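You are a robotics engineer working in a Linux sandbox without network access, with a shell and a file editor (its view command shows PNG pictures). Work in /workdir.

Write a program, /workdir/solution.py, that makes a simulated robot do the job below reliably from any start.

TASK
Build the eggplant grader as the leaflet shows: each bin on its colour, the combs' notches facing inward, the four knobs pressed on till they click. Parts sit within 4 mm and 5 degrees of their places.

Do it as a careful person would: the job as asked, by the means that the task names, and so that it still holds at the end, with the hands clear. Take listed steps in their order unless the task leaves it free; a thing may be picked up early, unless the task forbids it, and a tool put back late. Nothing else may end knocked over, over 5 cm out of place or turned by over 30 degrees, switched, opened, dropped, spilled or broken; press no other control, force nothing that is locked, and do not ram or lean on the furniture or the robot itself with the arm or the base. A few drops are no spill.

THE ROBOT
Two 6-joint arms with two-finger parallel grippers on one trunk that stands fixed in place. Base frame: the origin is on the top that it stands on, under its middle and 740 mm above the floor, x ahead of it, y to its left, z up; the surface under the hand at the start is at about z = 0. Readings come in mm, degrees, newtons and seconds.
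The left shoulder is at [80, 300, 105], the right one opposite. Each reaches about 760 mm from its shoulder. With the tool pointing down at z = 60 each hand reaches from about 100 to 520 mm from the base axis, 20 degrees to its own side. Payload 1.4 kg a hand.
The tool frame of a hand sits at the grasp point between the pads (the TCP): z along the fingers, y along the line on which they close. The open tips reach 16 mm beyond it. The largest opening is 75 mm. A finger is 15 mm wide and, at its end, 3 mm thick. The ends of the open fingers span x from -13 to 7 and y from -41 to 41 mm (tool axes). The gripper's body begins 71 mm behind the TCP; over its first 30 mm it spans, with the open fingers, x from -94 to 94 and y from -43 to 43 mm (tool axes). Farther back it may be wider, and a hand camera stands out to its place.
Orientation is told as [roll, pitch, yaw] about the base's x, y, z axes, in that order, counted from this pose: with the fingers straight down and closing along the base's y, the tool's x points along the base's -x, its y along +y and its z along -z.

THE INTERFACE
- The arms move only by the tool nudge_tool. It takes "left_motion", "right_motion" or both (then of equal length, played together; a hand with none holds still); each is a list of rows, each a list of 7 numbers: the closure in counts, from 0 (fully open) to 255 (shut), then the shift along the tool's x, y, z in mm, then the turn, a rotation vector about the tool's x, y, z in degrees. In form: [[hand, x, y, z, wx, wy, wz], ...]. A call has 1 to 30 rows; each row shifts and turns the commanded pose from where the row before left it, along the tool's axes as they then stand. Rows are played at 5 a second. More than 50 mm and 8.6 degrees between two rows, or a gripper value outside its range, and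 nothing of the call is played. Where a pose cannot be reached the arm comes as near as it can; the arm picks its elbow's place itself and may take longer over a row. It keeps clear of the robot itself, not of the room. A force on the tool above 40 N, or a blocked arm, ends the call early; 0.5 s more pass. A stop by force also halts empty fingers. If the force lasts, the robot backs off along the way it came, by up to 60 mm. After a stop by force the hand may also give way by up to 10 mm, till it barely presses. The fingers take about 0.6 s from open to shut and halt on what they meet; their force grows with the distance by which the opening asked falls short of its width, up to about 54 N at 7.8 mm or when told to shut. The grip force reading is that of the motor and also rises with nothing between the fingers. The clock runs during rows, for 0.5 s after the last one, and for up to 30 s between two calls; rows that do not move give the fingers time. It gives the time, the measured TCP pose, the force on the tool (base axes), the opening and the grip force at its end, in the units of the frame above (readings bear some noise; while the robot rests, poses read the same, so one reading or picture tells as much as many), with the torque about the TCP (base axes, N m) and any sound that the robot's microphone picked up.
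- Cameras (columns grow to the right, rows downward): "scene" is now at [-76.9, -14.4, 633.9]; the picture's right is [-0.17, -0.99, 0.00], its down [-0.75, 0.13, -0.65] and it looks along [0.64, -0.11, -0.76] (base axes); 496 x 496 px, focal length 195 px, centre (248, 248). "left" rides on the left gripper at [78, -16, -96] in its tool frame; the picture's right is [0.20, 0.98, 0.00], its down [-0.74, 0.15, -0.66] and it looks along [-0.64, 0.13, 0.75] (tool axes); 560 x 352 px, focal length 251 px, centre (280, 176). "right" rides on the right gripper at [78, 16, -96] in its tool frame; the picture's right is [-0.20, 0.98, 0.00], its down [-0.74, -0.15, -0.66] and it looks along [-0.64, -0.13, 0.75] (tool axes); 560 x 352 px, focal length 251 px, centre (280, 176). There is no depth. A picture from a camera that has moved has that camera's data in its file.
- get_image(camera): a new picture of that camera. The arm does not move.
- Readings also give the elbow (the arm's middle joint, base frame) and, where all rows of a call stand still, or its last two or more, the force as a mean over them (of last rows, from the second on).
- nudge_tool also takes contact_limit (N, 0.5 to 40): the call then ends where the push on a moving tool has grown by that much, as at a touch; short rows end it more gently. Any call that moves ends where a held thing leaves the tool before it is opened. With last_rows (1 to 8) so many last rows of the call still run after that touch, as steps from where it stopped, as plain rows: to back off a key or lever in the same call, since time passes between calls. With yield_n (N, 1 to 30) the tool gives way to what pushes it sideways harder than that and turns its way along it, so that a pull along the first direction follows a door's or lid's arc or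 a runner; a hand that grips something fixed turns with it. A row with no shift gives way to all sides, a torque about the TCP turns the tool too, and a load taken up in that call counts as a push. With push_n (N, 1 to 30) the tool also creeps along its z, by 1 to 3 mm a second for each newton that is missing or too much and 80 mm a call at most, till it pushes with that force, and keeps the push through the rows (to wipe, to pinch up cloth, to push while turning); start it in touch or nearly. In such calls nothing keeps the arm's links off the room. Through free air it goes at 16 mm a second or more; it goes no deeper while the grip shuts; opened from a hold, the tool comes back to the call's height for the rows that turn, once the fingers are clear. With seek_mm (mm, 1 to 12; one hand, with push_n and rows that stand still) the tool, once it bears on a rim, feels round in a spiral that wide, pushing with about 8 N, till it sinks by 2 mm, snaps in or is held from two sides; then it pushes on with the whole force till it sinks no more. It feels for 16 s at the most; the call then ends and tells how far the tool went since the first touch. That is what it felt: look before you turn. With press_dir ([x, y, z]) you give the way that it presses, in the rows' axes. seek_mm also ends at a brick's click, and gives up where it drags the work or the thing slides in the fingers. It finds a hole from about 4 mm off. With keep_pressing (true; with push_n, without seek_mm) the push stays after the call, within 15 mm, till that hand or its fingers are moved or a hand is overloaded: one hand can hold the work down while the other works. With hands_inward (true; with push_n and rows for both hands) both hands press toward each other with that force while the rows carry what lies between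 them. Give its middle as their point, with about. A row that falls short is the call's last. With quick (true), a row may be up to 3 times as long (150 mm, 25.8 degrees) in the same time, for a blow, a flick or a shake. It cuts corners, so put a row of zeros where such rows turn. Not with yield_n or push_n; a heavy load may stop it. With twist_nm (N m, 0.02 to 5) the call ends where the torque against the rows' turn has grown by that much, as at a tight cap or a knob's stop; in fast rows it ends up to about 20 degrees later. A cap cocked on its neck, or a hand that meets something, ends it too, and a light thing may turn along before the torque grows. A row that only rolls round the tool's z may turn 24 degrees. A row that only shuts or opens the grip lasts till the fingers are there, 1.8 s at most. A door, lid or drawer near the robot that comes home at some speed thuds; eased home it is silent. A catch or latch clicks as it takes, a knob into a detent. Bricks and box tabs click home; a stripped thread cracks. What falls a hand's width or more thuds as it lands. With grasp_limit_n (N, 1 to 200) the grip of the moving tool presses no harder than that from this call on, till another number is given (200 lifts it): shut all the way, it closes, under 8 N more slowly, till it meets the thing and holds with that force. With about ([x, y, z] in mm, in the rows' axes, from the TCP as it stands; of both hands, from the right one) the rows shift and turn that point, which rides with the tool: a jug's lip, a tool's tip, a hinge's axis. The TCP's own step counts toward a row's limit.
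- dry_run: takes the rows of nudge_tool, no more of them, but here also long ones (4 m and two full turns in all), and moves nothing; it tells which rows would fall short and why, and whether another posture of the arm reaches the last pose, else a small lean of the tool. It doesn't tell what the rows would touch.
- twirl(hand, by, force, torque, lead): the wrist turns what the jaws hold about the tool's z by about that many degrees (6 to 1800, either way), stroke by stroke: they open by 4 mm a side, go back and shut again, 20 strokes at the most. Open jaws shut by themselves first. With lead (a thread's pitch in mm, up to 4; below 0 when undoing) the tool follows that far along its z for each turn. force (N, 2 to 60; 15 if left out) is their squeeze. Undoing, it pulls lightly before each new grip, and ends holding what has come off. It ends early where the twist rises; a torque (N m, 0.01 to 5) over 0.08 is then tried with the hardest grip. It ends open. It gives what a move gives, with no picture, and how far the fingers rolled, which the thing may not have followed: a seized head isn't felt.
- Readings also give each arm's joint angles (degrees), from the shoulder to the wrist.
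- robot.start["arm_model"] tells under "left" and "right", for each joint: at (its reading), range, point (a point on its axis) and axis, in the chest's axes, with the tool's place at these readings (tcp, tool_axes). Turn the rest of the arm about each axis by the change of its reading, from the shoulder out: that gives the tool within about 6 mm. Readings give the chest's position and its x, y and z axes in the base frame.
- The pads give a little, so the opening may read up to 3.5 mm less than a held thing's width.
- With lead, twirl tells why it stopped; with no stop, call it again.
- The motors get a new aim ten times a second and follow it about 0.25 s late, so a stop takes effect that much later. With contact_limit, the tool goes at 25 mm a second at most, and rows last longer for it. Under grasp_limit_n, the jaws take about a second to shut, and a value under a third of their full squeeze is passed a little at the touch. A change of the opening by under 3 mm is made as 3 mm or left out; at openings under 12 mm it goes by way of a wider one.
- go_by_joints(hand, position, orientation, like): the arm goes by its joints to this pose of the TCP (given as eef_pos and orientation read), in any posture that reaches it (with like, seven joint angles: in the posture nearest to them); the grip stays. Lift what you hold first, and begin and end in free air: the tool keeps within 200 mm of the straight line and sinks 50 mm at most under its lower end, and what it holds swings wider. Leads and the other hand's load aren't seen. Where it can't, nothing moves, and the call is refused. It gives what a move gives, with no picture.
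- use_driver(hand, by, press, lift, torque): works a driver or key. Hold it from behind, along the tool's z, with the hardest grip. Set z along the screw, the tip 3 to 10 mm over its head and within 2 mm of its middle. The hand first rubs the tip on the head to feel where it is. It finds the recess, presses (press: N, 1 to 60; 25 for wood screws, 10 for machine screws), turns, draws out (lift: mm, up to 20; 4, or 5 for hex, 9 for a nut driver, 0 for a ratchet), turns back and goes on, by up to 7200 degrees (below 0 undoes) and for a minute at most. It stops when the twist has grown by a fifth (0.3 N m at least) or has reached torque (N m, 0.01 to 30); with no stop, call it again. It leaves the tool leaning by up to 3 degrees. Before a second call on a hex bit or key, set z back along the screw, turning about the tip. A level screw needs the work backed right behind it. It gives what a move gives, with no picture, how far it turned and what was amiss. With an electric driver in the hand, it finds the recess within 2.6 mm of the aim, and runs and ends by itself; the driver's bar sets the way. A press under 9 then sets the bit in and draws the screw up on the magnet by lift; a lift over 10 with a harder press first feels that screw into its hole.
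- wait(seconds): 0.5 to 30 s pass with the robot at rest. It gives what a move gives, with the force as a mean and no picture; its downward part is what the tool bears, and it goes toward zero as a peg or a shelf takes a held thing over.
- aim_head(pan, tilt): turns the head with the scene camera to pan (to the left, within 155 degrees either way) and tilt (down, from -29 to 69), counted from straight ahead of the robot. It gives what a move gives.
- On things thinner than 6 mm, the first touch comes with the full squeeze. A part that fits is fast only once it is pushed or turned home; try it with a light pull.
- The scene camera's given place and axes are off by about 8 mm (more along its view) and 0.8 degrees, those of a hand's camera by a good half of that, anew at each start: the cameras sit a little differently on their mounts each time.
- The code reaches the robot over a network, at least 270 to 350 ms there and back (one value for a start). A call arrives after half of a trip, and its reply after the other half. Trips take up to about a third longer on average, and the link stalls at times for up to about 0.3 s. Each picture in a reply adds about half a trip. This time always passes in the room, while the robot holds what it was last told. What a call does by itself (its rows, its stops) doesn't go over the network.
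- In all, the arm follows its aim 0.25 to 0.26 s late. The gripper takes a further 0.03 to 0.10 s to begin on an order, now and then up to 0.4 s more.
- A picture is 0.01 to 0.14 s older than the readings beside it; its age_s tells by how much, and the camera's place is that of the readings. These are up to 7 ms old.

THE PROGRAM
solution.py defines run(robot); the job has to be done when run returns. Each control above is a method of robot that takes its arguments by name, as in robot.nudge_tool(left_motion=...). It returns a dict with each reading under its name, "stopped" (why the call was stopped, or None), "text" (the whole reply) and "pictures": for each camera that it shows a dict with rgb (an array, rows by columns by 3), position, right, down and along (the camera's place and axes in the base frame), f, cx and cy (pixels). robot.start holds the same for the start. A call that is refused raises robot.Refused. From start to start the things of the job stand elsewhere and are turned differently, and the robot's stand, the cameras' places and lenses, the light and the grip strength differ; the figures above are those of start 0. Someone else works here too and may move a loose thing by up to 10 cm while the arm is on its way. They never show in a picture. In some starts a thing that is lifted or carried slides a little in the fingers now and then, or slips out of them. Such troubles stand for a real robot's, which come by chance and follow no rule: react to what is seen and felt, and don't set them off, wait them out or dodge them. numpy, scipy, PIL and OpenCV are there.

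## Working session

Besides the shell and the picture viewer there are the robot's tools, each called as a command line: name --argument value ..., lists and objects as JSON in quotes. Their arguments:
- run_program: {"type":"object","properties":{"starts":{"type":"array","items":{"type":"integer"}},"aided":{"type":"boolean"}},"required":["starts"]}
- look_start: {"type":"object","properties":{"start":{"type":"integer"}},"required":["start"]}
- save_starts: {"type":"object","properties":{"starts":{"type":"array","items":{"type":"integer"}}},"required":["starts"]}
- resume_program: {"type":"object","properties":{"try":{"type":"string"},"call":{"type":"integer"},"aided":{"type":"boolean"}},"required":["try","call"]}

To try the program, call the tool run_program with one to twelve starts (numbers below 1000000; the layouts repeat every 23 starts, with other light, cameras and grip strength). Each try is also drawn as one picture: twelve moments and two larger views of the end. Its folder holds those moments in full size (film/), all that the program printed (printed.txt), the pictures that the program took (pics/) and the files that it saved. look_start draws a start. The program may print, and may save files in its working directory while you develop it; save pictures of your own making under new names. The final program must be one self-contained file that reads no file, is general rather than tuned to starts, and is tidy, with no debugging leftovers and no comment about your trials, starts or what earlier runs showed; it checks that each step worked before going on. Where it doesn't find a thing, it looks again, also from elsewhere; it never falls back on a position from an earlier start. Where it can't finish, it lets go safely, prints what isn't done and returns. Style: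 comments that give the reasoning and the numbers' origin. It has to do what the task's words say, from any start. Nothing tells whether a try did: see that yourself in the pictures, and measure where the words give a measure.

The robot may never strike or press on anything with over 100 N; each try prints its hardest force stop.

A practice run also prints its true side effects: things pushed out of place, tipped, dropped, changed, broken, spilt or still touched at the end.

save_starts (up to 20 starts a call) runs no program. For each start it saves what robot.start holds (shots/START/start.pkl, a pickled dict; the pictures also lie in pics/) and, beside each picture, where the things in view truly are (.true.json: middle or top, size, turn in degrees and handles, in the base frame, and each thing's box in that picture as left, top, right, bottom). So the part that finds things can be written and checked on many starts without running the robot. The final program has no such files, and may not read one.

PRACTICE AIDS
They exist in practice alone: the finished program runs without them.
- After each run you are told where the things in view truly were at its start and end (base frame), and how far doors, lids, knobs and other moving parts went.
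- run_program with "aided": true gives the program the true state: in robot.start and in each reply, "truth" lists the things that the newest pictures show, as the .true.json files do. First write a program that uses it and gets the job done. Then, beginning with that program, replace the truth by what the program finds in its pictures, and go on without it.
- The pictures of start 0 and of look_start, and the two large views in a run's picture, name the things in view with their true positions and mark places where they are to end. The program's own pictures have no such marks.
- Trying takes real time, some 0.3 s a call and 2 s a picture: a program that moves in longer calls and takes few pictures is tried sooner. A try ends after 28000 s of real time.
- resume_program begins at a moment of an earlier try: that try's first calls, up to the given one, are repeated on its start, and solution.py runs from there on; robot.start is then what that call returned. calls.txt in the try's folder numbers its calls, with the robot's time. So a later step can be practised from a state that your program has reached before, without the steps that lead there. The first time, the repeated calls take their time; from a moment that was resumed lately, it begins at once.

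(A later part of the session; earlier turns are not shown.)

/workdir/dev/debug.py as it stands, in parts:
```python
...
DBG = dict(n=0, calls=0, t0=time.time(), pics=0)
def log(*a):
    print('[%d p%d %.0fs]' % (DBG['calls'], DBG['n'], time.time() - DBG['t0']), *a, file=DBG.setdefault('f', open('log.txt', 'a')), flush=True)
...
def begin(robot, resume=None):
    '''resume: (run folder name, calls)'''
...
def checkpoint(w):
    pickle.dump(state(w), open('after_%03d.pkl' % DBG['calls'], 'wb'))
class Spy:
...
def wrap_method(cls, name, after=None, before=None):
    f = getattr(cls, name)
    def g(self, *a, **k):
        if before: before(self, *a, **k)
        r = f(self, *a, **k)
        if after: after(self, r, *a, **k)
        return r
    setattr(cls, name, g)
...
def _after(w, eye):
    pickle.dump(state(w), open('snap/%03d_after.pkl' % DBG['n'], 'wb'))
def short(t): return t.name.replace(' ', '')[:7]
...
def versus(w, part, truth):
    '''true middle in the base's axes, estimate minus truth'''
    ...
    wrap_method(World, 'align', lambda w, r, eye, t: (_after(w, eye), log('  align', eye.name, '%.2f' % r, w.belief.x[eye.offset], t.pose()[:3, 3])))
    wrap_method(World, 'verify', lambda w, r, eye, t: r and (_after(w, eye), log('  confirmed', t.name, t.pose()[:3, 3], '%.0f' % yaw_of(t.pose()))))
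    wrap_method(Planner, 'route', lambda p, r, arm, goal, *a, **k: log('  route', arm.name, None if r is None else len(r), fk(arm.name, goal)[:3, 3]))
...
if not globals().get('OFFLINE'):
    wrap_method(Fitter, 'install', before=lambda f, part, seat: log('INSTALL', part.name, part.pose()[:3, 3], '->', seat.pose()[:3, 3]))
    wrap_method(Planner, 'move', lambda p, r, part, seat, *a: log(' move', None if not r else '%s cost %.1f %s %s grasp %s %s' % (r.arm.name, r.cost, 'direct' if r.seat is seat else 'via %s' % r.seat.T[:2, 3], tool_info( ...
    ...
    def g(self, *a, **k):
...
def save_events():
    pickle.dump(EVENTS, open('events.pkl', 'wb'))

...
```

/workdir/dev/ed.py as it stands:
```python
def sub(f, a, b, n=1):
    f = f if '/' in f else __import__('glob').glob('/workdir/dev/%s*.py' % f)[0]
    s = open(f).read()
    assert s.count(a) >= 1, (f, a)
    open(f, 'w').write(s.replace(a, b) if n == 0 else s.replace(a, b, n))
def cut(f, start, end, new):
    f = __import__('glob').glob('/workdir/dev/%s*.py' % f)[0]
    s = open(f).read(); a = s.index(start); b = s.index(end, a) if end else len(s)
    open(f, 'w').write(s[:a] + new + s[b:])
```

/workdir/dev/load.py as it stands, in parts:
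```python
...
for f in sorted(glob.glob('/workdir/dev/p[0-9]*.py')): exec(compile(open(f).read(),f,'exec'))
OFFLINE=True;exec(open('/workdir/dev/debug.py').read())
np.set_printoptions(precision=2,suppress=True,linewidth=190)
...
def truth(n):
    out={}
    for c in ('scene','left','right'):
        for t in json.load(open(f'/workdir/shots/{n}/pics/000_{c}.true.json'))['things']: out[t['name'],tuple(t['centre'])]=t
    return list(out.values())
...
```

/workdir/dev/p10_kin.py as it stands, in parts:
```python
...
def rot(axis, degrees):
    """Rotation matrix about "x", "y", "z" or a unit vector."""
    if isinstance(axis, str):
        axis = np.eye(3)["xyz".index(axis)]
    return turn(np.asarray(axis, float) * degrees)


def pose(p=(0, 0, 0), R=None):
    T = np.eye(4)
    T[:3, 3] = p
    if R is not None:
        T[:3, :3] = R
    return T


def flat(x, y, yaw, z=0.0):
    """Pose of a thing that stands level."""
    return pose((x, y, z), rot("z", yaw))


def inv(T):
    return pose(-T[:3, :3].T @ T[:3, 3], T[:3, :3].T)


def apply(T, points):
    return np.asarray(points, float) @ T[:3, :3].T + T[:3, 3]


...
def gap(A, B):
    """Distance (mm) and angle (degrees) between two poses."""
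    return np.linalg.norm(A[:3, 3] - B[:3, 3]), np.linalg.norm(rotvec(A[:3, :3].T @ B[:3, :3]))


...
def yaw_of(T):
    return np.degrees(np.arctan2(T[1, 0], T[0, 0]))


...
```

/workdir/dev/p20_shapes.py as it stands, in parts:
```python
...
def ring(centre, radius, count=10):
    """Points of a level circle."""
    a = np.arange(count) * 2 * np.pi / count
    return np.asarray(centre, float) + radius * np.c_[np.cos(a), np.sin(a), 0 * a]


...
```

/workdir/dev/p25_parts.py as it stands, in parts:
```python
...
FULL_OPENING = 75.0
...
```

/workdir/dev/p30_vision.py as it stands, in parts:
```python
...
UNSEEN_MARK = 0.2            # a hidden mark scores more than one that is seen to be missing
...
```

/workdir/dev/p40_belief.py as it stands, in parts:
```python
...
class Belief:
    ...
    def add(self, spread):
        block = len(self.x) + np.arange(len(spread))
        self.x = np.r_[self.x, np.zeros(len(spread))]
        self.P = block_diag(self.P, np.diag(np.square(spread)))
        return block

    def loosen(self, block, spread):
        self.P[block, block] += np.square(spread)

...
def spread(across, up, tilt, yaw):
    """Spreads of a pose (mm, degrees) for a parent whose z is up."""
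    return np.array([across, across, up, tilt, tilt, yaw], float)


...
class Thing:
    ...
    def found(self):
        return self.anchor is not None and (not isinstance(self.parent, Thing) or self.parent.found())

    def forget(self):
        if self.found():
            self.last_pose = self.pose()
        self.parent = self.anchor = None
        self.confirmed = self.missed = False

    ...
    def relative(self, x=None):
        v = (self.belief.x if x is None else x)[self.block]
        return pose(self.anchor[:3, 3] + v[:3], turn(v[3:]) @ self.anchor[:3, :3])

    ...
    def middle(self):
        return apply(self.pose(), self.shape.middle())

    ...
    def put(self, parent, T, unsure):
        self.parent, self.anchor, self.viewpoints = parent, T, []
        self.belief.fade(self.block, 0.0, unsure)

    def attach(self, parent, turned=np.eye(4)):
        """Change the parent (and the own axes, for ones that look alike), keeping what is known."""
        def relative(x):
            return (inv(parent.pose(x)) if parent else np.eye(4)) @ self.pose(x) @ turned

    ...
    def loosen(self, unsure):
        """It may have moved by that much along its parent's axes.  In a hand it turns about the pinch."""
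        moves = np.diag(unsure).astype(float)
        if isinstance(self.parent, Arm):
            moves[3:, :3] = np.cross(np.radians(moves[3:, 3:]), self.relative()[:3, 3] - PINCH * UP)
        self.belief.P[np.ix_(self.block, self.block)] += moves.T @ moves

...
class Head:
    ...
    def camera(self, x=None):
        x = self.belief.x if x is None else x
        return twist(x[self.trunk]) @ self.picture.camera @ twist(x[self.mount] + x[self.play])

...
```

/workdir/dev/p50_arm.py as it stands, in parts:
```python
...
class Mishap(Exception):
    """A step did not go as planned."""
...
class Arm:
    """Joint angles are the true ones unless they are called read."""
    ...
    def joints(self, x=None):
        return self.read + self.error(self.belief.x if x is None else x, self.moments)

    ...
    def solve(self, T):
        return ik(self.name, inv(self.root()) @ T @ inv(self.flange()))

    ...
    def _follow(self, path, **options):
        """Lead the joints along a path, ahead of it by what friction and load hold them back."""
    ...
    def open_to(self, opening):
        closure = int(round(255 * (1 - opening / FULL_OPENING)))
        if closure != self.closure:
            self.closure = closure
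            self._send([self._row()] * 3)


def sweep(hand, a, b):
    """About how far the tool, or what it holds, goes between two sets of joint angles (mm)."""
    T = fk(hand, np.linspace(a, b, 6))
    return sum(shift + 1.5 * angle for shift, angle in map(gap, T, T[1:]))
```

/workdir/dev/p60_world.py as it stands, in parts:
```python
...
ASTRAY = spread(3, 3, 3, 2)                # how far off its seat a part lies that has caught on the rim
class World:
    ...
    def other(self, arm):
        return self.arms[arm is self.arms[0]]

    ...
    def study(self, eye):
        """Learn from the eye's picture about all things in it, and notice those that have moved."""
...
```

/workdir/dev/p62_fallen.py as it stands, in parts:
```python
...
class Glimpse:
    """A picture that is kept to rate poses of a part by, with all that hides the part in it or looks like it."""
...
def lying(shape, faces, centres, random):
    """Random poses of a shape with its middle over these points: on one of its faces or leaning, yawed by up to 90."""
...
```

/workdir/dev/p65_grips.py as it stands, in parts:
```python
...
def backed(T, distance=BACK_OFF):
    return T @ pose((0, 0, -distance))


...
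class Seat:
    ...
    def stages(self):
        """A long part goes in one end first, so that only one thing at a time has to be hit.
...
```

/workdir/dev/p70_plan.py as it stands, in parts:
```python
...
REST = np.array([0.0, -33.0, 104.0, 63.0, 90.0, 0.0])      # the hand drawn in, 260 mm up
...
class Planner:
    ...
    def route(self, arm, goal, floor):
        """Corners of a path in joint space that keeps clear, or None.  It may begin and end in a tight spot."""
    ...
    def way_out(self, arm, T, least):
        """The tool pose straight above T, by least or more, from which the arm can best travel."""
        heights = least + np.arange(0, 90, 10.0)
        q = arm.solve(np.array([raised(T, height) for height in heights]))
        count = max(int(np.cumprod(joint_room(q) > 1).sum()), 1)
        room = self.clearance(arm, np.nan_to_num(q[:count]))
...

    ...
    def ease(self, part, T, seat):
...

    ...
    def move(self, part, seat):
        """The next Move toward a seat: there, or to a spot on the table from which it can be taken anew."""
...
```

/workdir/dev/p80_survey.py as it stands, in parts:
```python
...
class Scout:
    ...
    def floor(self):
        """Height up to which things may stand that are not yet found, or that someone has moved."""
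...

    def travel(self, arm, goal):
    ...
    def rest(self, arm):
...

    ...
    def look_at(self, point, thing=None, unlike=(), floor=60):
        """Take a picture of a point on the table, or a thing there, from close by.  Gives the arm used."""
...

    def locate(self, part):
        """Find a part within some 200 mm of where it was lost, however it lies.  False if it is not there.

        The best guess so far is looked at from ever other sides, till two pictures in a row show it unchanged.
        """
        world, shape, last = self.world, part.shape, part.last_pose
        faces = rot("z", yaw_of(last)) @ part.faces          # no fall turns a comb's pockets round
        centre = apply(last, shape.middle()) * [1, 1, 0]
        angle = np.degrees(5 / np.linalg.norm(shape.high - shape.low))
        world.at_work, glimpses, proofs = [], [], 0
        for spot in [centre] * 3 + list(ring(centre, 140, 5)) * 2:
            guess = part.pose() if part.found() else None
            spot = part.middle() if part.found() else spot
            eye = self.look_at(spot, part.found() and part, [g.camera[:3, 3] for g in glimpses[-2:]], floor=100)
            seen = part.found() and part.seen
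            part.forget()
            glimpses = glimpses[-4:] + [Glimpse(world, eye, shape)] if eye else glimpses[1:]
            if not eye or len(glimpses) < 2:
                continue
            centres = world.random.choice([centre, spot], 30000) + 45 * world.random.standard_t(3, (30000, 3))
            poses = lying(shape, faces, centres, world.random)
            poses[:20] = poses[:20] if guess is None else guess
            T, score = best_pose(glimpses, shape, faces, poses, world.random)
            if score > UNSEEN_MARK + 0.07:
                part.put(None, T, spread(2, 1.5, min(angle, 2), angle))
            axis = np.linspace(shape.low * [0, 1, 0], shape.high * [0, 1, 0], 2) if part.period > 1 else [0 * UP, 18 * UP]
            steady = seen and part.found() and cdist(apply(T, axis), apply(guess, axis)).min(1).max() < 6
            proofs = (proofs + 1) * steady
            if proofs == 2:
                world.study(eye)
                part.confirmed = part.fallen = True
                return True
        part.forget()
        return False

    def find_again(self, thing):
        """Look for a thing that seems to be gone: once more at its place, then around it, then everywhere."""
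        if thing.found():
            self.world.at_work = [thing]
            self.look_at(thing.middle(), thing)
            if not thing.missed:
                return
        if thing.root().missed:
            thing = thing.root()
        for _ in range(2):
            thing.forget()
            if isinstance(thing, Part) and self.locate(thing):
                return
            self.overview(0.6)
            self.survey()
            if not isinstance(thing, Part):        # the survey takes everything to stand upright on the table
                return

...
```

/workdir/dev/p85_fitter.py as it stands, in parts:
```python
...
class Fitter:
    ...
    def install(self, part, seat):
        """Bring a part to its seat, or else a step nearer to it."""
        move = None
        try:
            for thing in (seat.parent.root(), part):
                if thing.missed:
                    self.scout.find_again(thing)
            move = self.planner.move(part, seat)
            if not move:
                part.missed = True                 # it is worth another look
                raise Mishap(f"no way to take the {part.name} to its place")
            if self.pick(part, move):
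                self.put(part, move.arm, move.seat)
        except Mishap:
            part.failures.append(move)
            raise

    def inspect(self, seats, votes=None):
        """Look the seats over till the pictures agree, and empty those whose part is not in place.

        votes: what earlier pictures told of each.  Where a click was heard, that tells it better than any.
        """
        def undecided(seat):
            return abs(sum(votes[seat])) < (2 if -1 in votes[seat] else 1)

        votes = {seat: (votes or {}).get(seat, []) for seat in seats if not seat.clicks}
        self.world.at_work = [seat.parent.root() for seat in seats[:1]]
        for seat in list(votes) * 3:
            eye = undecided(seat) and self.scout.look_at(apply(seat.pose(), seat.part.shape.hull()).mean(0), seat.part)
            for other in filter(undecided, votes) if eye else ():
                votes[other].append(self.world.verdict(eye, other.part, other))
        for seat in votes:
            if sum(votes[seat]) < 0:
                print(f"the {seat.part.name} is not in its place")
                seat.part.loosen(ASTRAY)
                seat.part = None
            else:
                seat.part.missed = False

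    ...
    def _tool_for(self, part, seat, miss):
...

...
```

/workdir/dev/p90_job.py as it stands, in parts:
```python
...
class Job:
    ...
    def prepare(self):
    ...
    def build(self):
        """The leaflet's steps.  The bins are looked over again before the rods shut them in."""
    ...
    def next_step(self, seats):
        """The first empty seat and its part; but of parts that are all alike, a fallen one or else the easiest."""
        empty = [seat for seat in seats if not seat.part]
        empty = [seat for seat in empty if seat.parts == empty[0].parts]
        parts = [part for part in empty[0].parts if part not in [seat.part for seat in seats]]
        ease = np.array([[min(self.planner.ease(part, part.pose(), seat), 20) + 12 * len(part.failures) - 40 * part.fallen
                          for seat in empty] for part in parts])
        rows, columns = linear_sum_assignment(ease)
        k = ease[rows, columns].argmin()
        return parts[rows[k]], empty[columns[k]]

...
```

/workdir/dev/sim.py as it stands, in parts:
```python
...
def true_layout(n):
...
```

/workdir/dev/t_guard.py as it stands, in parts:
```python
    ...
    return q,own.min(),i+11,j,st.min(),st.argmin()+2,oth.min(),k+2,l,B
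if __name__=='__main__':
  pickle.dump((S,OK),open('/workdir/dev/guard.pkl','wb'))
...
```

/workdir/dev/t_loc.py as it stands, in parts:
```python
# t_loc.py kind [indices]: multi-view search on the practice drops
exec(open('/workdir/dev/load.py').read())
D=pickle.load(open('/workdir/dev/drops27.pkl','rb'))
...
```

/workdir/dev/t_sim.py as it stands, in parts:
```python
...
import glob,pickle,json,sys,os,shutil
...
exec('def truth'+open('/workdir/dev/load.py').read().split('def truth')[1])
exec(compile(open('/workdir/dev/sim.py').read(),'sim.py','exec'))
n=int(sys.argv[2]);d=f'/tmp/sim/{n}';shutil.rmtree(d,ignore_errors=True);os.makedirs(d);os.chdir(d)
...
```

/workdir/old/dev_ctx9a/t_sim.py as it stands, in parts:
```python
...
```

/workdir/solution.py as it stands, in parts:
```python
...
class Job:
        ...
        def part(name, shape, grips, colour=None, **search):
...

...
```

```bash
cd /workdir && python3 - <<'E'
exec(open('/workdir/dev/ed.py').read())
cut('p80',"    def locate","    def find_again",'''    def locate(self, part):
        """Find a part within some 200 mm of where it was lost, however it lies.  False if it is not there.

        The best guess so far is looked at from ever other sides, till two pictures in a row leave it unchanged.
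        """
        world, shape, last = self.world, part.shape, part.last_pose
        faces = rot("z", yaw_of(last)) @ part.faces          # no fall turns a comb's pockets round
        centre = apply(last, shape.middle()) * [1, 1, 0]
        spots = cycle([centre] * 3 + list(ring(centre, 140, 5)))
        angle = np.degrees(5 / np.linalg.norm(shape.high - shape.low))
        world.at_work, glimpses, proofs = [], [], 0
        for count in range(16):
            guess, spot = (part.pose(), part.middle()) if part.found() else (last, next(spots))
            eye = self.look_at(spot, part.found() and part, [g.camera[:3, 3] for g in glimpses[-2:]], floor=100)
            guessed, seen = part.found(), part.seen
            part.forget()
            glimpses = glimpses[-4:] + [Glimpse(world, eye, shape)] if eye else glimpses[1:]
            if not eye or len(glimpses) < 2:
                continue
            centres = world.random.choice([centre, spot], 30000) + 45 * world.random.standard_t(3, (30000, 3))
            T, score = best_pose(glimpses, shape, faces, np.r_[[guess] * 20, lying(shape, faces, centres, world.random)], world.random)
            unchanged = guessed and gap(T, guess)[0] < 5
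            proofs = (proofs + 1) * (unchanged and seen)
            if score > UNSEEN_MARK + 0.07 and (seen or not unchanged):
                part.put(None, T, spread(2, 1.5, min(angle, 2), angle))
            if proofs > 1 and score > max(0.55 - 0.03 * count, 0.3):      # a plain view scores 0.5 and more
                world.study(eye)
                part.confirmed = part.fallen = True
                return True
        part.forget()
        return False

''')
sub('p85',"""                part.missed = True                 # it is worth another look
""","""                part.forget()                      # it may not even be what it was taken for
""")
sub('p85',"""                seat.part.loosen(ASTRAY)
""","""                seat.part.forget()
""")
sub('p90',"""        ease = np.array([[min(self.planner.ease(part, part.pose(), seat), 20) + 12 * len(part.failures) - 40 * part.fallen
                          for seat in empty] for part in parts])
        rows, columns = linear_sum_assignment(ease)
        k = ease[rows, columns].argmin()
""","""        ease = np.array([[self.planner.ease(part, part.pose(), seat) for seat in empty] for part in parts]).clip(0, 20)
        rows, columns = linear_sum_assignment(ease)
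        delay = np.array([12 * len(part.failures) - 40 * (part.fallen and None not in part.failures) for part in parts])
        k = (ease[rows, columns] + delay[rows]).argmin()
""")
sub('/workdir/dev/debug.py',"""    wrap_method(World, 'verify',""","""    _bp = best_pose
    def best_pose(gl, shape, *a):
        T, score = _bp(gl, shape, *a)
        log('  guess %.2f' % score, np.array([100 * g.score(T[None], 1.6)[0] for g in gl]).astype(int), apply(T, shape.middle()), 'yaw %.0f' % yaw_of(T), 'up', 10 * T[2, :3])
        return T, score
    def _located(s, r, part):
        _after(s.world, None); log(' LOCATED' if r else ' NOT LOCATED', part.name, versus(s.world, part, DBG['last'].get('truth')))
    wrap_method(Scout, 'locate', _located, before=lambda s, part: log(' locate', part.name, part.last_pose[:3, 3]))
    wrap_method(World, 'verify',""")
open('/workdir/dev/x_stress.py','w').write('''
# the whole job, with parts let fall on purpose (practice of the recovery)
CHANCE = {'bin': 0.2, 'comb': 0.2, 'rod': 0.4, 'bar': 0.5, 'knob': 0.4}
def run(robot):
    job = begin(robot)
    w, scout, planner, fitter = job.world, job.scout, job.planner, job.fitter
    rnd = np.random.default_rng(int(time.time() * 1000) % 100000)
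    approach, done = fitter._approach, set()
    def dropping(part, arm, seat):
        if part in done or rnd.random() > CHANCE[part.name.split()[-1]]:
            done.add(part)
            return approach(part, arm, seat)
        done.add(part)
        if rnd.random() < (0.7 if 'comb' in part.name else 0.3):
            how = 'lift'
            arm.held = None; arm.open_to(part.grips.wide)
        else:
            above = fitter._tool_for(part, seat, np.array([[0, 0, seat.depth + 2.0]]))
            corners = planner.route(arm, arm.solve(planner.way_out(arm, above, 16)), scout.floor()) or [arm.joints()]
            share = rnd.uniform(0.1, 0.25 if 'comb' in part.name else 0.7); how = 'travel %.2f' % share
            end = arm.joints() + share * (corners[0] - arm.joints())
            count = max(int(sweep(arm.name, arm.joints(), end) / 25), 1) + 3
            n, row = [0], arm._row
            def late(step=np.eye(4)):
                n[0] += 1
                if n[0] >= count - 2: arm.closure = int(round(255 * (1 - part.grips.wide / FULL_OPENING)))
                return row(step)
            arm._row, arm.held = late, None
            arm._follow(np.linspace(arm.joints(), end, count + 1)[1:])
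            del arm._row
        arm.held = part; arm.held_width = 999
        log('DROP', part.name, how, part.pose()[:3, 3])
        raise Mishap('dropped the %s (%s)' % (part.name, how))
    fitter._approach = dropping
    try:
        job.prepare(); checkpoint(w)
        job.build()
        for arm in w.arms: scout.rest(arm)
        print('DONE', end=' ')
    except Exception:
        print(traceback.format_exc()[-200:]); log(traceback.format_exc())
    save_events()
    print('calls', DBG['calls'], 'pics', DBG['n'], 'clicks', w.clicks, '%.0fs' % (time.time() - DBG['t0']))
''')
E
sed -i "s/^    wrap_method(Fitter, 'install', before=lambda f, part, seat: log('INSTALL', part.name, part.pose/    wrap_method(Fitter, 'install', before=lambda f, part, seat: log('INSTALL', part.name, part.pose/" dev/debug.py
cat dev/sim.py | head -70; export OMP_NUM_THREADS=1; timeout 550 python3 dev/t_sim.py x_stress 18 2>&1 | tail -20
```

```text
# offline stand-in for the robot: kinematics + own renderer, no physics.  exec after load.py
COL={'table':(125,128,126),'wood':(150,112,70),'yellow':(190,160,30),'orange':(190,90,30),'red':(170,40,45),'blue':(35,85,170),'green':(35,110,55),'white':(215,212,205),'black':(50,50,52),'steel':(220,222,222),'brown':(70,55,40),'robot':(20,20,22)}
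COLS=np.array([COL[p] for p in PAINTS],float)
def true_layout(n):
    j=Job(Fake(n));w=j.world
    if os.path.exists(f'/workdir/layouts/{n%23}.pkl'):
        s=pickle.load(open(f'/workdir/layouts/{n%23}.pkl','rb'));own=w.things
        for t,T in zip(w.things,s): t.parent=None;t.anchor=T
        return j
    T=truth(n);get=lambda name:[t for t in T if t['name']==name]
    P=lambda t,d=0,z=0:flat(*t['centre'][:2],t['yaw']+d,z);Z=np.zeros(6)
    w.find(w.head,w.things[0]);w.belief.P*=0
    j.base.put(None,P(get('grader base')[0]),Z)
    for b,t in zip(j.bins,get('size bin')): b.put(None,P(t,0 if 0 else 0)@flat(0,0,0),Z)
    a,b=get('tall comb')[0],get('short comb')[0];c=(np.array(a['centre'])+b['centre'])/2;d=np.array(b['centre'])-a['centre']
    j.combs[0].parent.put(None,flat(c[0],c[1],np.degrees(np.arctan2(d[1],d[0]))),Z)
    r=np.array([t['centre'] for t in get('grading rod')]);r=r[r[:,0].argsort()];d=unit(r[-1]-r[0]);c=r[0]+46.2*d
    j.rods[0].parent.put(None,flat(c[0],c[1],np.degrees(np.arctan2(d[1],d[0]))),Z)
    for b,t in zip(j.keepers,get('keeper bar')): b.put(None,P(t),Z)
    for b,t in zip(j.knobs,get('push knob')): b.put(None,P(t),Z)
    for t in w.things:
        if not t.found(): t.put(None,j.planner.free_spots(t,2000)[0].T,Z)
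    for t in w.things:
        if t.parent: t.attach(None)
    return j
class Sim:
    class Refused(Exception): pass
    def __init__(s,n,err=1.0):
        s.start=Fake(n).start;s.j=true_layout(n);s.w=s.j.world;s.rng=np.random.default_rng(n);s.head=s.start['pictures']['scene']
        for a in s.w.arms:
            s.w.belief.x[a.offset]=err*s.rng.normal(size=6)*1.5;s.w.belief.x[a.mount]=err*s.rng.normal(size=6)*[2,2,4,.4,.4,.4];a.cmd=read_pose(s.start,a.name)
        s.w.belief.x[s.w.head.mount]=err*s.rng.normal(size=6)*[5,5,7,.6,.6,.6];s.worst=99
    def arm(s,h): return s.w.arms[HANDS.index(h)]
    def reply(s,text=''):
        r={'stopped':None,'text':text+'heard: snap'*any(a.lift<-15 for a in DBG['world'].arms),'pictures':{}}
        for a in s.w.arms:
            T=fk(a.name,a.read);r[a.name+'_eef_pos']=T[:3,3];r[a.name+'_orientation']=Rotation.from_matrix(T[:3,:3]@DOWN).as_euler('xyz',degrees=True)
            r[a.name+'_joint angles']=np.zeros(7);r[a.name+'_width']=a.width;r[a.name+'_wrist_force']=[0,0,0]
        return r
    def step(s,a):
        q=ik(a.name,a.cmd)
        if np.isnan(q).any() or (q<Q_LOW).any() or (q>Q_HIGH).any(): a.cmd=fk(a.name,a.read);return False
        lag=np.array(FRICTION_LAG)+s.rng.normal(size=6)*0.05
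        a.read=np.clip(a.read,q-lag,q+lag);a.moments=weight_moments(a.name,a.read);return True
    def nudge_tool(s,left_motion=None,right_motion=None,**k):
        a=s.arm('left' if left_motion else 'right');rows=left_motion or right_motion;assert len(rows)<=30
        for row in rows:
            assert np.linalg.norm(row[1:4])<=50 and np.linalg.norm(row[4:])<=8.6 and 0<=row[0]<=255
            a.cmd=a.cmd@twist(np.array(row[1:]))
            if not s.step(a): return s.reply('out of reach')
            want=75*(1-row[0]/255)
            if a.held and want>a.held.grips.width: a.held.attach(None);a.held=None
            if not a.held and want<a.width-1:
                for t in s.w.things:
                    if hasattr(t,'grips') and want<t.grips.width and t.shape.distance(apply(inv(t.pose())@a.pose(),[(0,0,PINCH)]),9)[0]<2.5:
                        t.attach(a);a.held=t;break
            a.width=a.held.grips.width-1.5 if a.held else want
        return s.reply()
    def go_by_joints(s,hand,position,orientation):
        a=s.arm(hand);a.cmd=pose(position,Rotation.from_euler('xyz',orientation,degrees=True).as_matrix()@DOWN);s.step(a);return s.reply()
    def wait(s,seconds): return s.reply()
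    def get_image(s,camera):
        w=s.w;eye=w.head if camera=='scene' else s.arm(camera);p=eye.picture;C=eye.camera()
        rays=p.rays(np.stack(np.meshgrid(np.arange(p.width),np.arange(p.height)),-1)).reshape(-1,3)
        depth,paint,normal,owner=cast(list(zip(w._shapes(),inv(C)@w._poses())),rays)
        n=normal@C[:3,:3].T;n[owner<0]=UP
        rgb=COLS[paint]*(0.72+0.28*n[:,2]+0.1*n[:,0]+0.08*n[:,1])[:,None]
        hit=np.nonzero(owner==0)[0];L=apply(inv(w.things[0].pose())@C,rays[hit]*depth[hit,None])
        rgb[hit[(np.abs(wrap(L[:,1]-51,102))<35)&(np.abs(wrap(L[:,2]/.866-55,128))<25)&(L[:,2]<200)]]=(120,70,50)
        rgb=rgb.reshape(p.height,p.width,3).astype(np.float32)
the green comb is not in its place
the green comb is not in its place
the white comb is not in its place
no free way for the right arm; trying anew
dropped the keeper bar (travel 0.11); trying anew
no free way for the right arm; trying anew
no free way for the right arm; trying anew
dropped the keeper bar (lift); trying anew
no way to take the knob to its place; trying anew
dropped the knob (travel 0.35); trying anew
DONE calls 878 pics 294 clicks 4 387s
yellow bin [-91.   -0.3  12. ] -0.1; orange bin [-30.1  -0.2  12.1] -0.1; red bin [30.5  0.9 11.6] 180.0; blue bin [91.6 -0.3 11.9] -0.2; green comb [-140.9   -1.9   10.2] 0.1; white comb [139.3  -0.7  10.7] 179.9; rod [ -0.6 -20.6  95.7] -93.2; rod [ -0.9 -62.6  94.8] -98.6; rod [-0.1 60.1 95.7] -87.5; rod [ 0.1 19.6 96.2] -91.3; keeper bar [139.   -0.4  90.9] -179.9; keeper bar [-140.2   -1.   115.3] 0.2; knob [139.1 -94.2 105.7] 7.6; knob [-139.9   93.4  128. ] 23.0; knob [138.8  94.  104.3] 64.7; knob [-140.1  -95.7  130.8] -168.7; 
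```

```bash
cd /tmp/sim/18 && grep -n -B6 -A1 "MISHAP no" log.txt | grep -v " go \|look \|guess" | cut -c1-170 | head -50; grep -c LOCATED log.txt; grep -A12 " locate knob" log.txt | grep -v "route\|look " | head -12
```

```text
616-[532 p181 211s]  move right cost 3.5 direct lean 22 grasp [  0. -45.  10.] lean 22
617-[533 p181 211s]   route right None [132.  153.7  59.8]
618-[533 p181 211s]   route right None [132.  153.7  59.8]
619-[533 p181 211s]   route right 2 [132.  153.7  59.8]
620-[533 p181 211s]   route left None [248.9 432.3 264.3]
621-[533 p181 211s]   route right None [132.  153.7  59.8]
622:[533 p181 211s] MISHAP no free way for the right arm
623-[533 p181 211s] INSTALL keeper bar [256.  291.4   0. ] -> [353.2  37.2 115.8]
--
694-[590 p201 236s]  move right cost 4.6 direct lean 8 grasp [  0.  -15.    8.5] lean 7
695-[590 p201 236s]   route left 1 [290.6 300.  264.3]
696-[592 p201 236s]   route right None [129.5 153.6  61.9]
697-[592 p201 237s]   route right 3 [129.5 153.6  61.9]
698-[592 p201 237s]   route left 1 [290.6 300.  264.3]
699-[593 p201 237s]   route right None [129.5 153.6  61.9]
700:[593 p201 237s] MISHAP no free way for the right arm
701-[593 p201 237s] INSTALL keeper bar [105.3 153.   -0. ] -> [ 353.  -242.1   91.5]
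702-[593 p201 237s]  move right cost 5.3 direct lean 7 grasp [0.  0.  8.5] lean 7
703-[593 p201 237s]   route right None [100.3 152.7  61.9]
704-[593 p201 237s]   route right None [100.3 152.7  61.9]
705-[593 p201 237s]   route right 2 [100.3 152.7  61.9]
706-[593 p201 237s]   route left None [248.9 432.3 264.3]
707-[593 p201 237s]   route right None [100.3 152.7  61.9]
708:[593 p201 237s] MISHAP no free way for the right arm
709-[593 p201 237s] INSTALL keeper bar [105.3 153.   -0. ] -> [ 353.  -242.1   91.5]
--
847-[711 p241 305s]  SITS [True]
848-[711 p241 306s] INSTALL knob [ 502.2 -232.1    0.1] -> [ 258.8 -241.   105.7]
849-[711 p241 322s]  move None
850:[711 p241 322s] MISHAP no way to take the knob to its place
851-[711 p241 322s]  locate knob [ 502.2 -232.1    0.1]
7
[711 p241 322s]  locate knob [ 502.2 -232.1    0.1]
[717 p243 325s]   guess 0.51 [51 51] [ 502.2 -232.     9. ] yaw -45 up [-0. -0. 10.]
[719 p244 327s]   guess 0.50 [50 50 50] [ 502.2 -232.     9. ] yaw -27 up [-0. -0. 10.]
[722 p245 329s]   guess 0.50 [50 50 50 49] [ 502.2 -232.     9. ] yaw -30 up [-0. -0. 10.]
--
[735 p248 331s]  locate knob [208.9 183.5  88.6]
[741 p250 333s]   guess 0.20 [19 22] [423.8 170.3   9.4] yaw 117 up [10.  0.  0.]
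[745 p251 334s]   guess 0.29 [44 47 33] [203.  205.4  80. ] yaw -142 up [10.   0.4 -0.6]
```

```bash
cd /workdir && ls dev | tr '\n' ' '; ls layouts 2>/dev/null | head -3; sed -n '857,862p' /tmp/sim/18/log.txt | cut -c1-170; grep -A3 "LOCATED knob" /tmp/sim/18/log.txt | head -5 | cut -c1-150
```

```text
A3.pkl debug.py dims.py draw.py drops27.pkl ed.py guard.pkl load.py p10_kin.py p20_shapes.py p25_parts.py p30_vision.py p40_belief.py p50_arm.py p60_world.py p62_fallen.py p65_grips.py p70_plan.py p80_survey.py p85_fitter.py p90_job.py rec.txt replay.py see.py sim.py t_base.py t_base2.py t_col.py t_conf.py t_dith.py t_drops.py t_dv.py t_err.py t_err2.py t_err3.py t_err4.py t_evo.py t_find.py t_find2.py t_fine.py t_finger.py t_grip.py t_guard.py t_guard2.py t_guard3.py t_hold.py t_judge.py t_judge2.py t_k.py t_kin0.py t_kin1.py t_lay.py t_lead.py t_lead2.py t_lead3.py t_leaf.py t_leaf2.py t_loc.py t_parts.py t_parts2.py t_parts3.py t_parts4.py t_parts5.py t_rack.py t_rect.py t_rep.py t_rib.py t_rodprof.py t_room.py t_route.py t_show.py t_sim.py t_stiff.py t_track.py x_all.py x_arm.py x_base.py x_cal.py x_dither.py x_drop.py x_fine.py x_guard.py x_land.py x_prep.py x_press.py x_stress.py x_survey.py [717 p243 325s]   guess 0.51 [51 51] [ 502.2 -232.     9. ] yaw -45 up [-0. -0. 10.]
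[717 p243 325s]   route right 2 [ 473.7 -297.4  144.3]
[719 p244 326s]   look right leaflet base whiteco rod keeperb knob knob MISSED rod
[719 p244 327s]   guess 0.50 [50 50 50] [ 502.2 -232.     9. ] yaw -27 up [-0. -0. 10.]
[719 p244 327s]   route right 1 [ 513.3 -299.6  185.5]
[722 p245 327s]   look right leaflet base redbin bluebin whiteco rod rod keeperb knob knob MISSED rod
[722 p245 329s]  LOCATED knob 
[722 p245 330s] INSTALL knob [185.2 262.3  -0. ] -> [258.9  37.4 130.4]
[722 p245 330s]  move right cost 2.2 direct lean 38 grasp [ 0.   0.  10.5] lean 37
[723 p245 330s]   route right 2 [190.6 229.2  53.2]
--
```

```bash
cd /workdir && cat > dev/t_plan.py <<'E'
# t_plan.py layouts...: plan the whole job on true layouts, teleporting
exec(open('/workdir/dev/load.py').read())
exec(compile(open('/workdir/dev/sim.py').read(),'sim.py','exec'))
def tele(arm,corners): arm.read=np.array(corners[-1]);return True
Arm.run_through=tele
def plan(n,seed=0):
    j=true_layout(n);w=j.world;w.random=j.planner.random=np.random.default_rng(seed);out=[];t0=time.time()
    for t in w.things: t.confirmed=True
    for a in w.arms: a.read=REST.copy()
    for make in (j.bin_seats,j.comb_seats,j.rod_seats,j.keeper_seats,j.knob_seats):
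        seats=make()
        for _ in range(14):
            if all(s.part for s in seats): break
            part,seat=j.next_step(seats);m=j.planner.move(part,seat)
            if not m: out.append('NOWAY %s%s'%(short(part),part.pose()[:2,3].round()));part.failures.append(None);continue
            arm=m.arm;T0=part.pose()
            try:
                j.scout.rest(w.other(arm));arm.width=part.grips.wide
                j.scout.travel(arm,arm.solve(backed(T0@m.grasp)))
                arm.read=arm.solve(T0@m.grasp);part.attach(arm,inv(m.alike));arm.held=part;arm.width=part.grips.width
                arm.read=arm.solve(j.planner.way_out(arm,arm.pose(),30))
                above=j.fitter._tool_for(part,m.seat,m.seat.stages()[0].hover[:1]*[0,0,1])
                j.scout.travel(arm,arm.solve(j.planner.way_out(arm,above,16)))
            except Mishap as e:
                out.append('NOROUTE%s %s%s'%('(held)' if arm.held else '',short(part),T0[:2,3].round()));part.failures.append(m);arm.held=None;part.put(None,T0,np.zeros(6));arm.read=REST.copy();continue
            arm.held=None;part.put(m.seat.parent,m.seat.relative(),np.zeros(6));arm.width=part.grips.loose
            arm.read=arm.solve(j.planner.way_out(arm,backed(part.pose()@m.alike@m.grasp,30),0))
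            if m.seat is seat: seat.part=part
            if m.seat is not seat or m.cost>5: out.append('%s %s%.1f'%(short(part),'via' if m.seat is not seat else '',m.cost))
        else: out.append('FAILED');break
    print(n,'%.0fs'%(time.time()-t0),'; '.join(out),flush=True)
if __name__=='__main__':
    for n in sys.argv[1:]: plan(int(n))
E
export OMP_NUM_THREADS=1; (timeout 570 python3 dev/t_plan.py $(seq 0 2 22) > /tmp/o1 2>&1 & timeout 570 python3 dev/t_plan.py $(seq 1 2 21) > /tmp/o2 2>&1; wait); cat /tmp/o1 /tmp/o2 | sort -n | cut -c1-330
```

```text
0 33s keeperb via6.5; knob 5.2
1 36s keeperb via5.9
2 38s NOROUTE(held) rod[609. 230.]; keeperb via5.9; NOROUTE knob[186. 262.]
3 94s keeperb via6.2; NOWAY knob[ 507. -175.]; NOWAY knob[ 507. -175.]; knob via18.7
4 31s keeperb via5.8
5 33s keeperb via5.9
6 35s keeperb via5.8; NOROUTE knob[186. 262.]
7 35s whiteco via4.9; keeperb via5.9
8 31s keeperb via5.9
9 39s greenco via4.9; keeperb via7.1
10 116s keeperb via5.9; NOWAY knob[510. -23.]; NOWAY knob[510. -23.]; NOWAY knob[510. -23.]; knob 18.8
11 26s 
12 38s rod 6.8; keeperb via5.9; NOROUTE keeperb[176. 180.]
13 31s keeperb via6.1
14 36s keeperb via5.9
15 34s keeperb via6.1
16 37s keeperb via5.9
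17 37s keeperb via6.0; NOROUTE knob[186. 262.]; NOROUTE knob[186. 262.]
18 62s NOROUTE keeperb[106. 153.]; NOROUTE keeperb[106. 153.]; NOROUTE keeperb[106. 153.]; keeperb via6.7; knob via7.8
19 38s keeperb via5.9; NOROUTE knob[186. 262.]
20 37s keeperb via5.9; NOROUTE knob[186. 262.]
22 36s whiteco via6.2; NOROUTE whiteco[163. 188.]; keeperb via5.8
```

```bash
cd /workdir && grep -h -A1 "INSTALL knob" runs/026_start10/log.txt runs/026_start18/log.txt | cut -c1-150 | grep -v "^--"; python3 - <<'E'
exec(open('/workdir/dev/load.py').read())
for n in range(23):
    T=truth(n);b=[t for t in T if t['name']=='grader base'][0];B=flat(*b['centre'][:2],b['yaw'])
    print(n,b['centre'][:2],b['yaw'],[(t['centre'][:2],apply(inv(B),t['centre'])[:2].round().tolist()) for t in T if t['name']=='push knob' and t['centre'][0]>430 and abs(apply(inv(B),t['centre'])[0])<230])
E
```

```text
[521 p173 1111s] INSTALL knob [ 499.3 -284.3    0.1] -> [ 448.  -245.4  106.3]
[521 p173 1112s]  move right cost 3.4 direct lean 30 grasp [ 0.  0. 12.] lean 30
[560 p184 1194s] INSTALL knob [202.9 -46.6   0. ] -> [260.   32.6 131.8]
[560 p184 1195s]  move right cost 2.0 direct lean 30 grasp [ 0.   0.  10.5] lean 30
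[598 p195 1275s] INSTALL knob [ 403.  -482.7   -0.2] -> [ 259.5 -244.   106.6]
[598 p195 1275s]  move right cost 1.7 direct lean 23 grasp [ 0.   0.  10.5] lean 22
[634 p206 1367s] INSTALL knob [509.9 -26.7   0.1] -> [449.1  33.1 131.4]
[634 p206 1367s]  move right cost 2.7 direct lean 37 grasp [ 0.  0. 12.] lean 37
[532 p170 1108s] INSTALL knob [ 500.5 -229.1    0. ] -> [259.8  41.8 131.2]
[532 p170 1126s]  move None
[601 p190 1295s] INSTALL knob [ 418.5 -373.9   -0.1] -> [ 256.9 -235.5  106.2]
[601 p190 1296s]  move right cost 1.8 direct lean 22 grasp [ 0.   0.  10.5] lean 23
[634 p201 1378s] INSTALL knob [ 595.  -431.7   -0.1] -> [ 445.5 -238.4  106.2]
[634 p201 1379s]  move right cost 2.8 direct lean 30 grasp [ 0.   0.  10.5] lean 30
[676 p213 1493s] INSTALL knob [ 127.4 -191.3    0. ] -> [448.7  40.4 130.8]
[676 p213 1493s]  move left cost 2.8 direct lean 38 grasp [ 0.  0. 12.] lean 37
0 [340.0, -113.0] -90.0 [([490.0, -319.0], [206.0, 150.0]), ([489.0, -131.0], [18.0, 149.0])]
1 [327.0, -106.0] -96.0 [([501.0, -262.0], [137.0, 189.0]), ([502.0, -119.0], [-5.0, 175.0])]
2 [313.0, -98.0] -94.0 []
3 [363.0, -64.0] -89.0 [([474.0, -268.0], [206.0, 107.0]), ([507.0, -175.0], [113.0, 142.0])]
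4 [335.0, -107.0] -95.0 [([509.0, -188.0], [66.0, 180.0])]
5 [349.0, -101.0] -91.0 [([457.0, -310.0], [207.0, 112.0])]
6 [309.0, -105.0] -89.0 [([461.0, -41.0], [-61.0, 153.0]), ([493.0, -228.0], [126.0, 182.0])]
7 [341.0, -21.0] -88.0 []
8 [305.0, -102.0] -90.0 []
9 [216.0, 4.0] 91.0 [([446.0, 64.0], [56.0, -231.0])]
10 [355.0, -102.0] -90.0 [([501.0, -280.0], [178.0, 146.0]), ([510.0, -23.0], [-79.0, 155.0])]
11 [320.0, -112.0] -156.0 [([463.0, -365.0], [-28.0, 289.0])]
12 [306.0, -101.0] -82.0 [([474.0, -60.0], [-17.0, 172.0])]
13 [353.0, -108.0] -84.0 []
14 [355.0, -102.0] -90.0 []
15 [392.0, -107.0] -86.0 []
16 [355.0, -102.0] -90.0 [([492.0, -292.0], [190.0, 137.0])]
17 [354.0, -98.0] -89.0 []
18 [355.0, -102.0] -90.0 [([504.0, -231.0], [129.0, 149.0])]
19 [339.0, -81.0] -90.0 [([497.0, -189.0], [108.0, 158.0]), ([499.0, -85.0], [4.0, 160.0])]
20 [355.0, -102.0] -90.0 [([509.0, -252.0], [150.0, 154.0])]
21 [355.0, -102.0] -90.0 [([517.0, -76.0], [-26.0, 162.0])]
22 [328.0, -86.0] -91.0 [([471.0, -296.0], [207.0, 147.0])]
```

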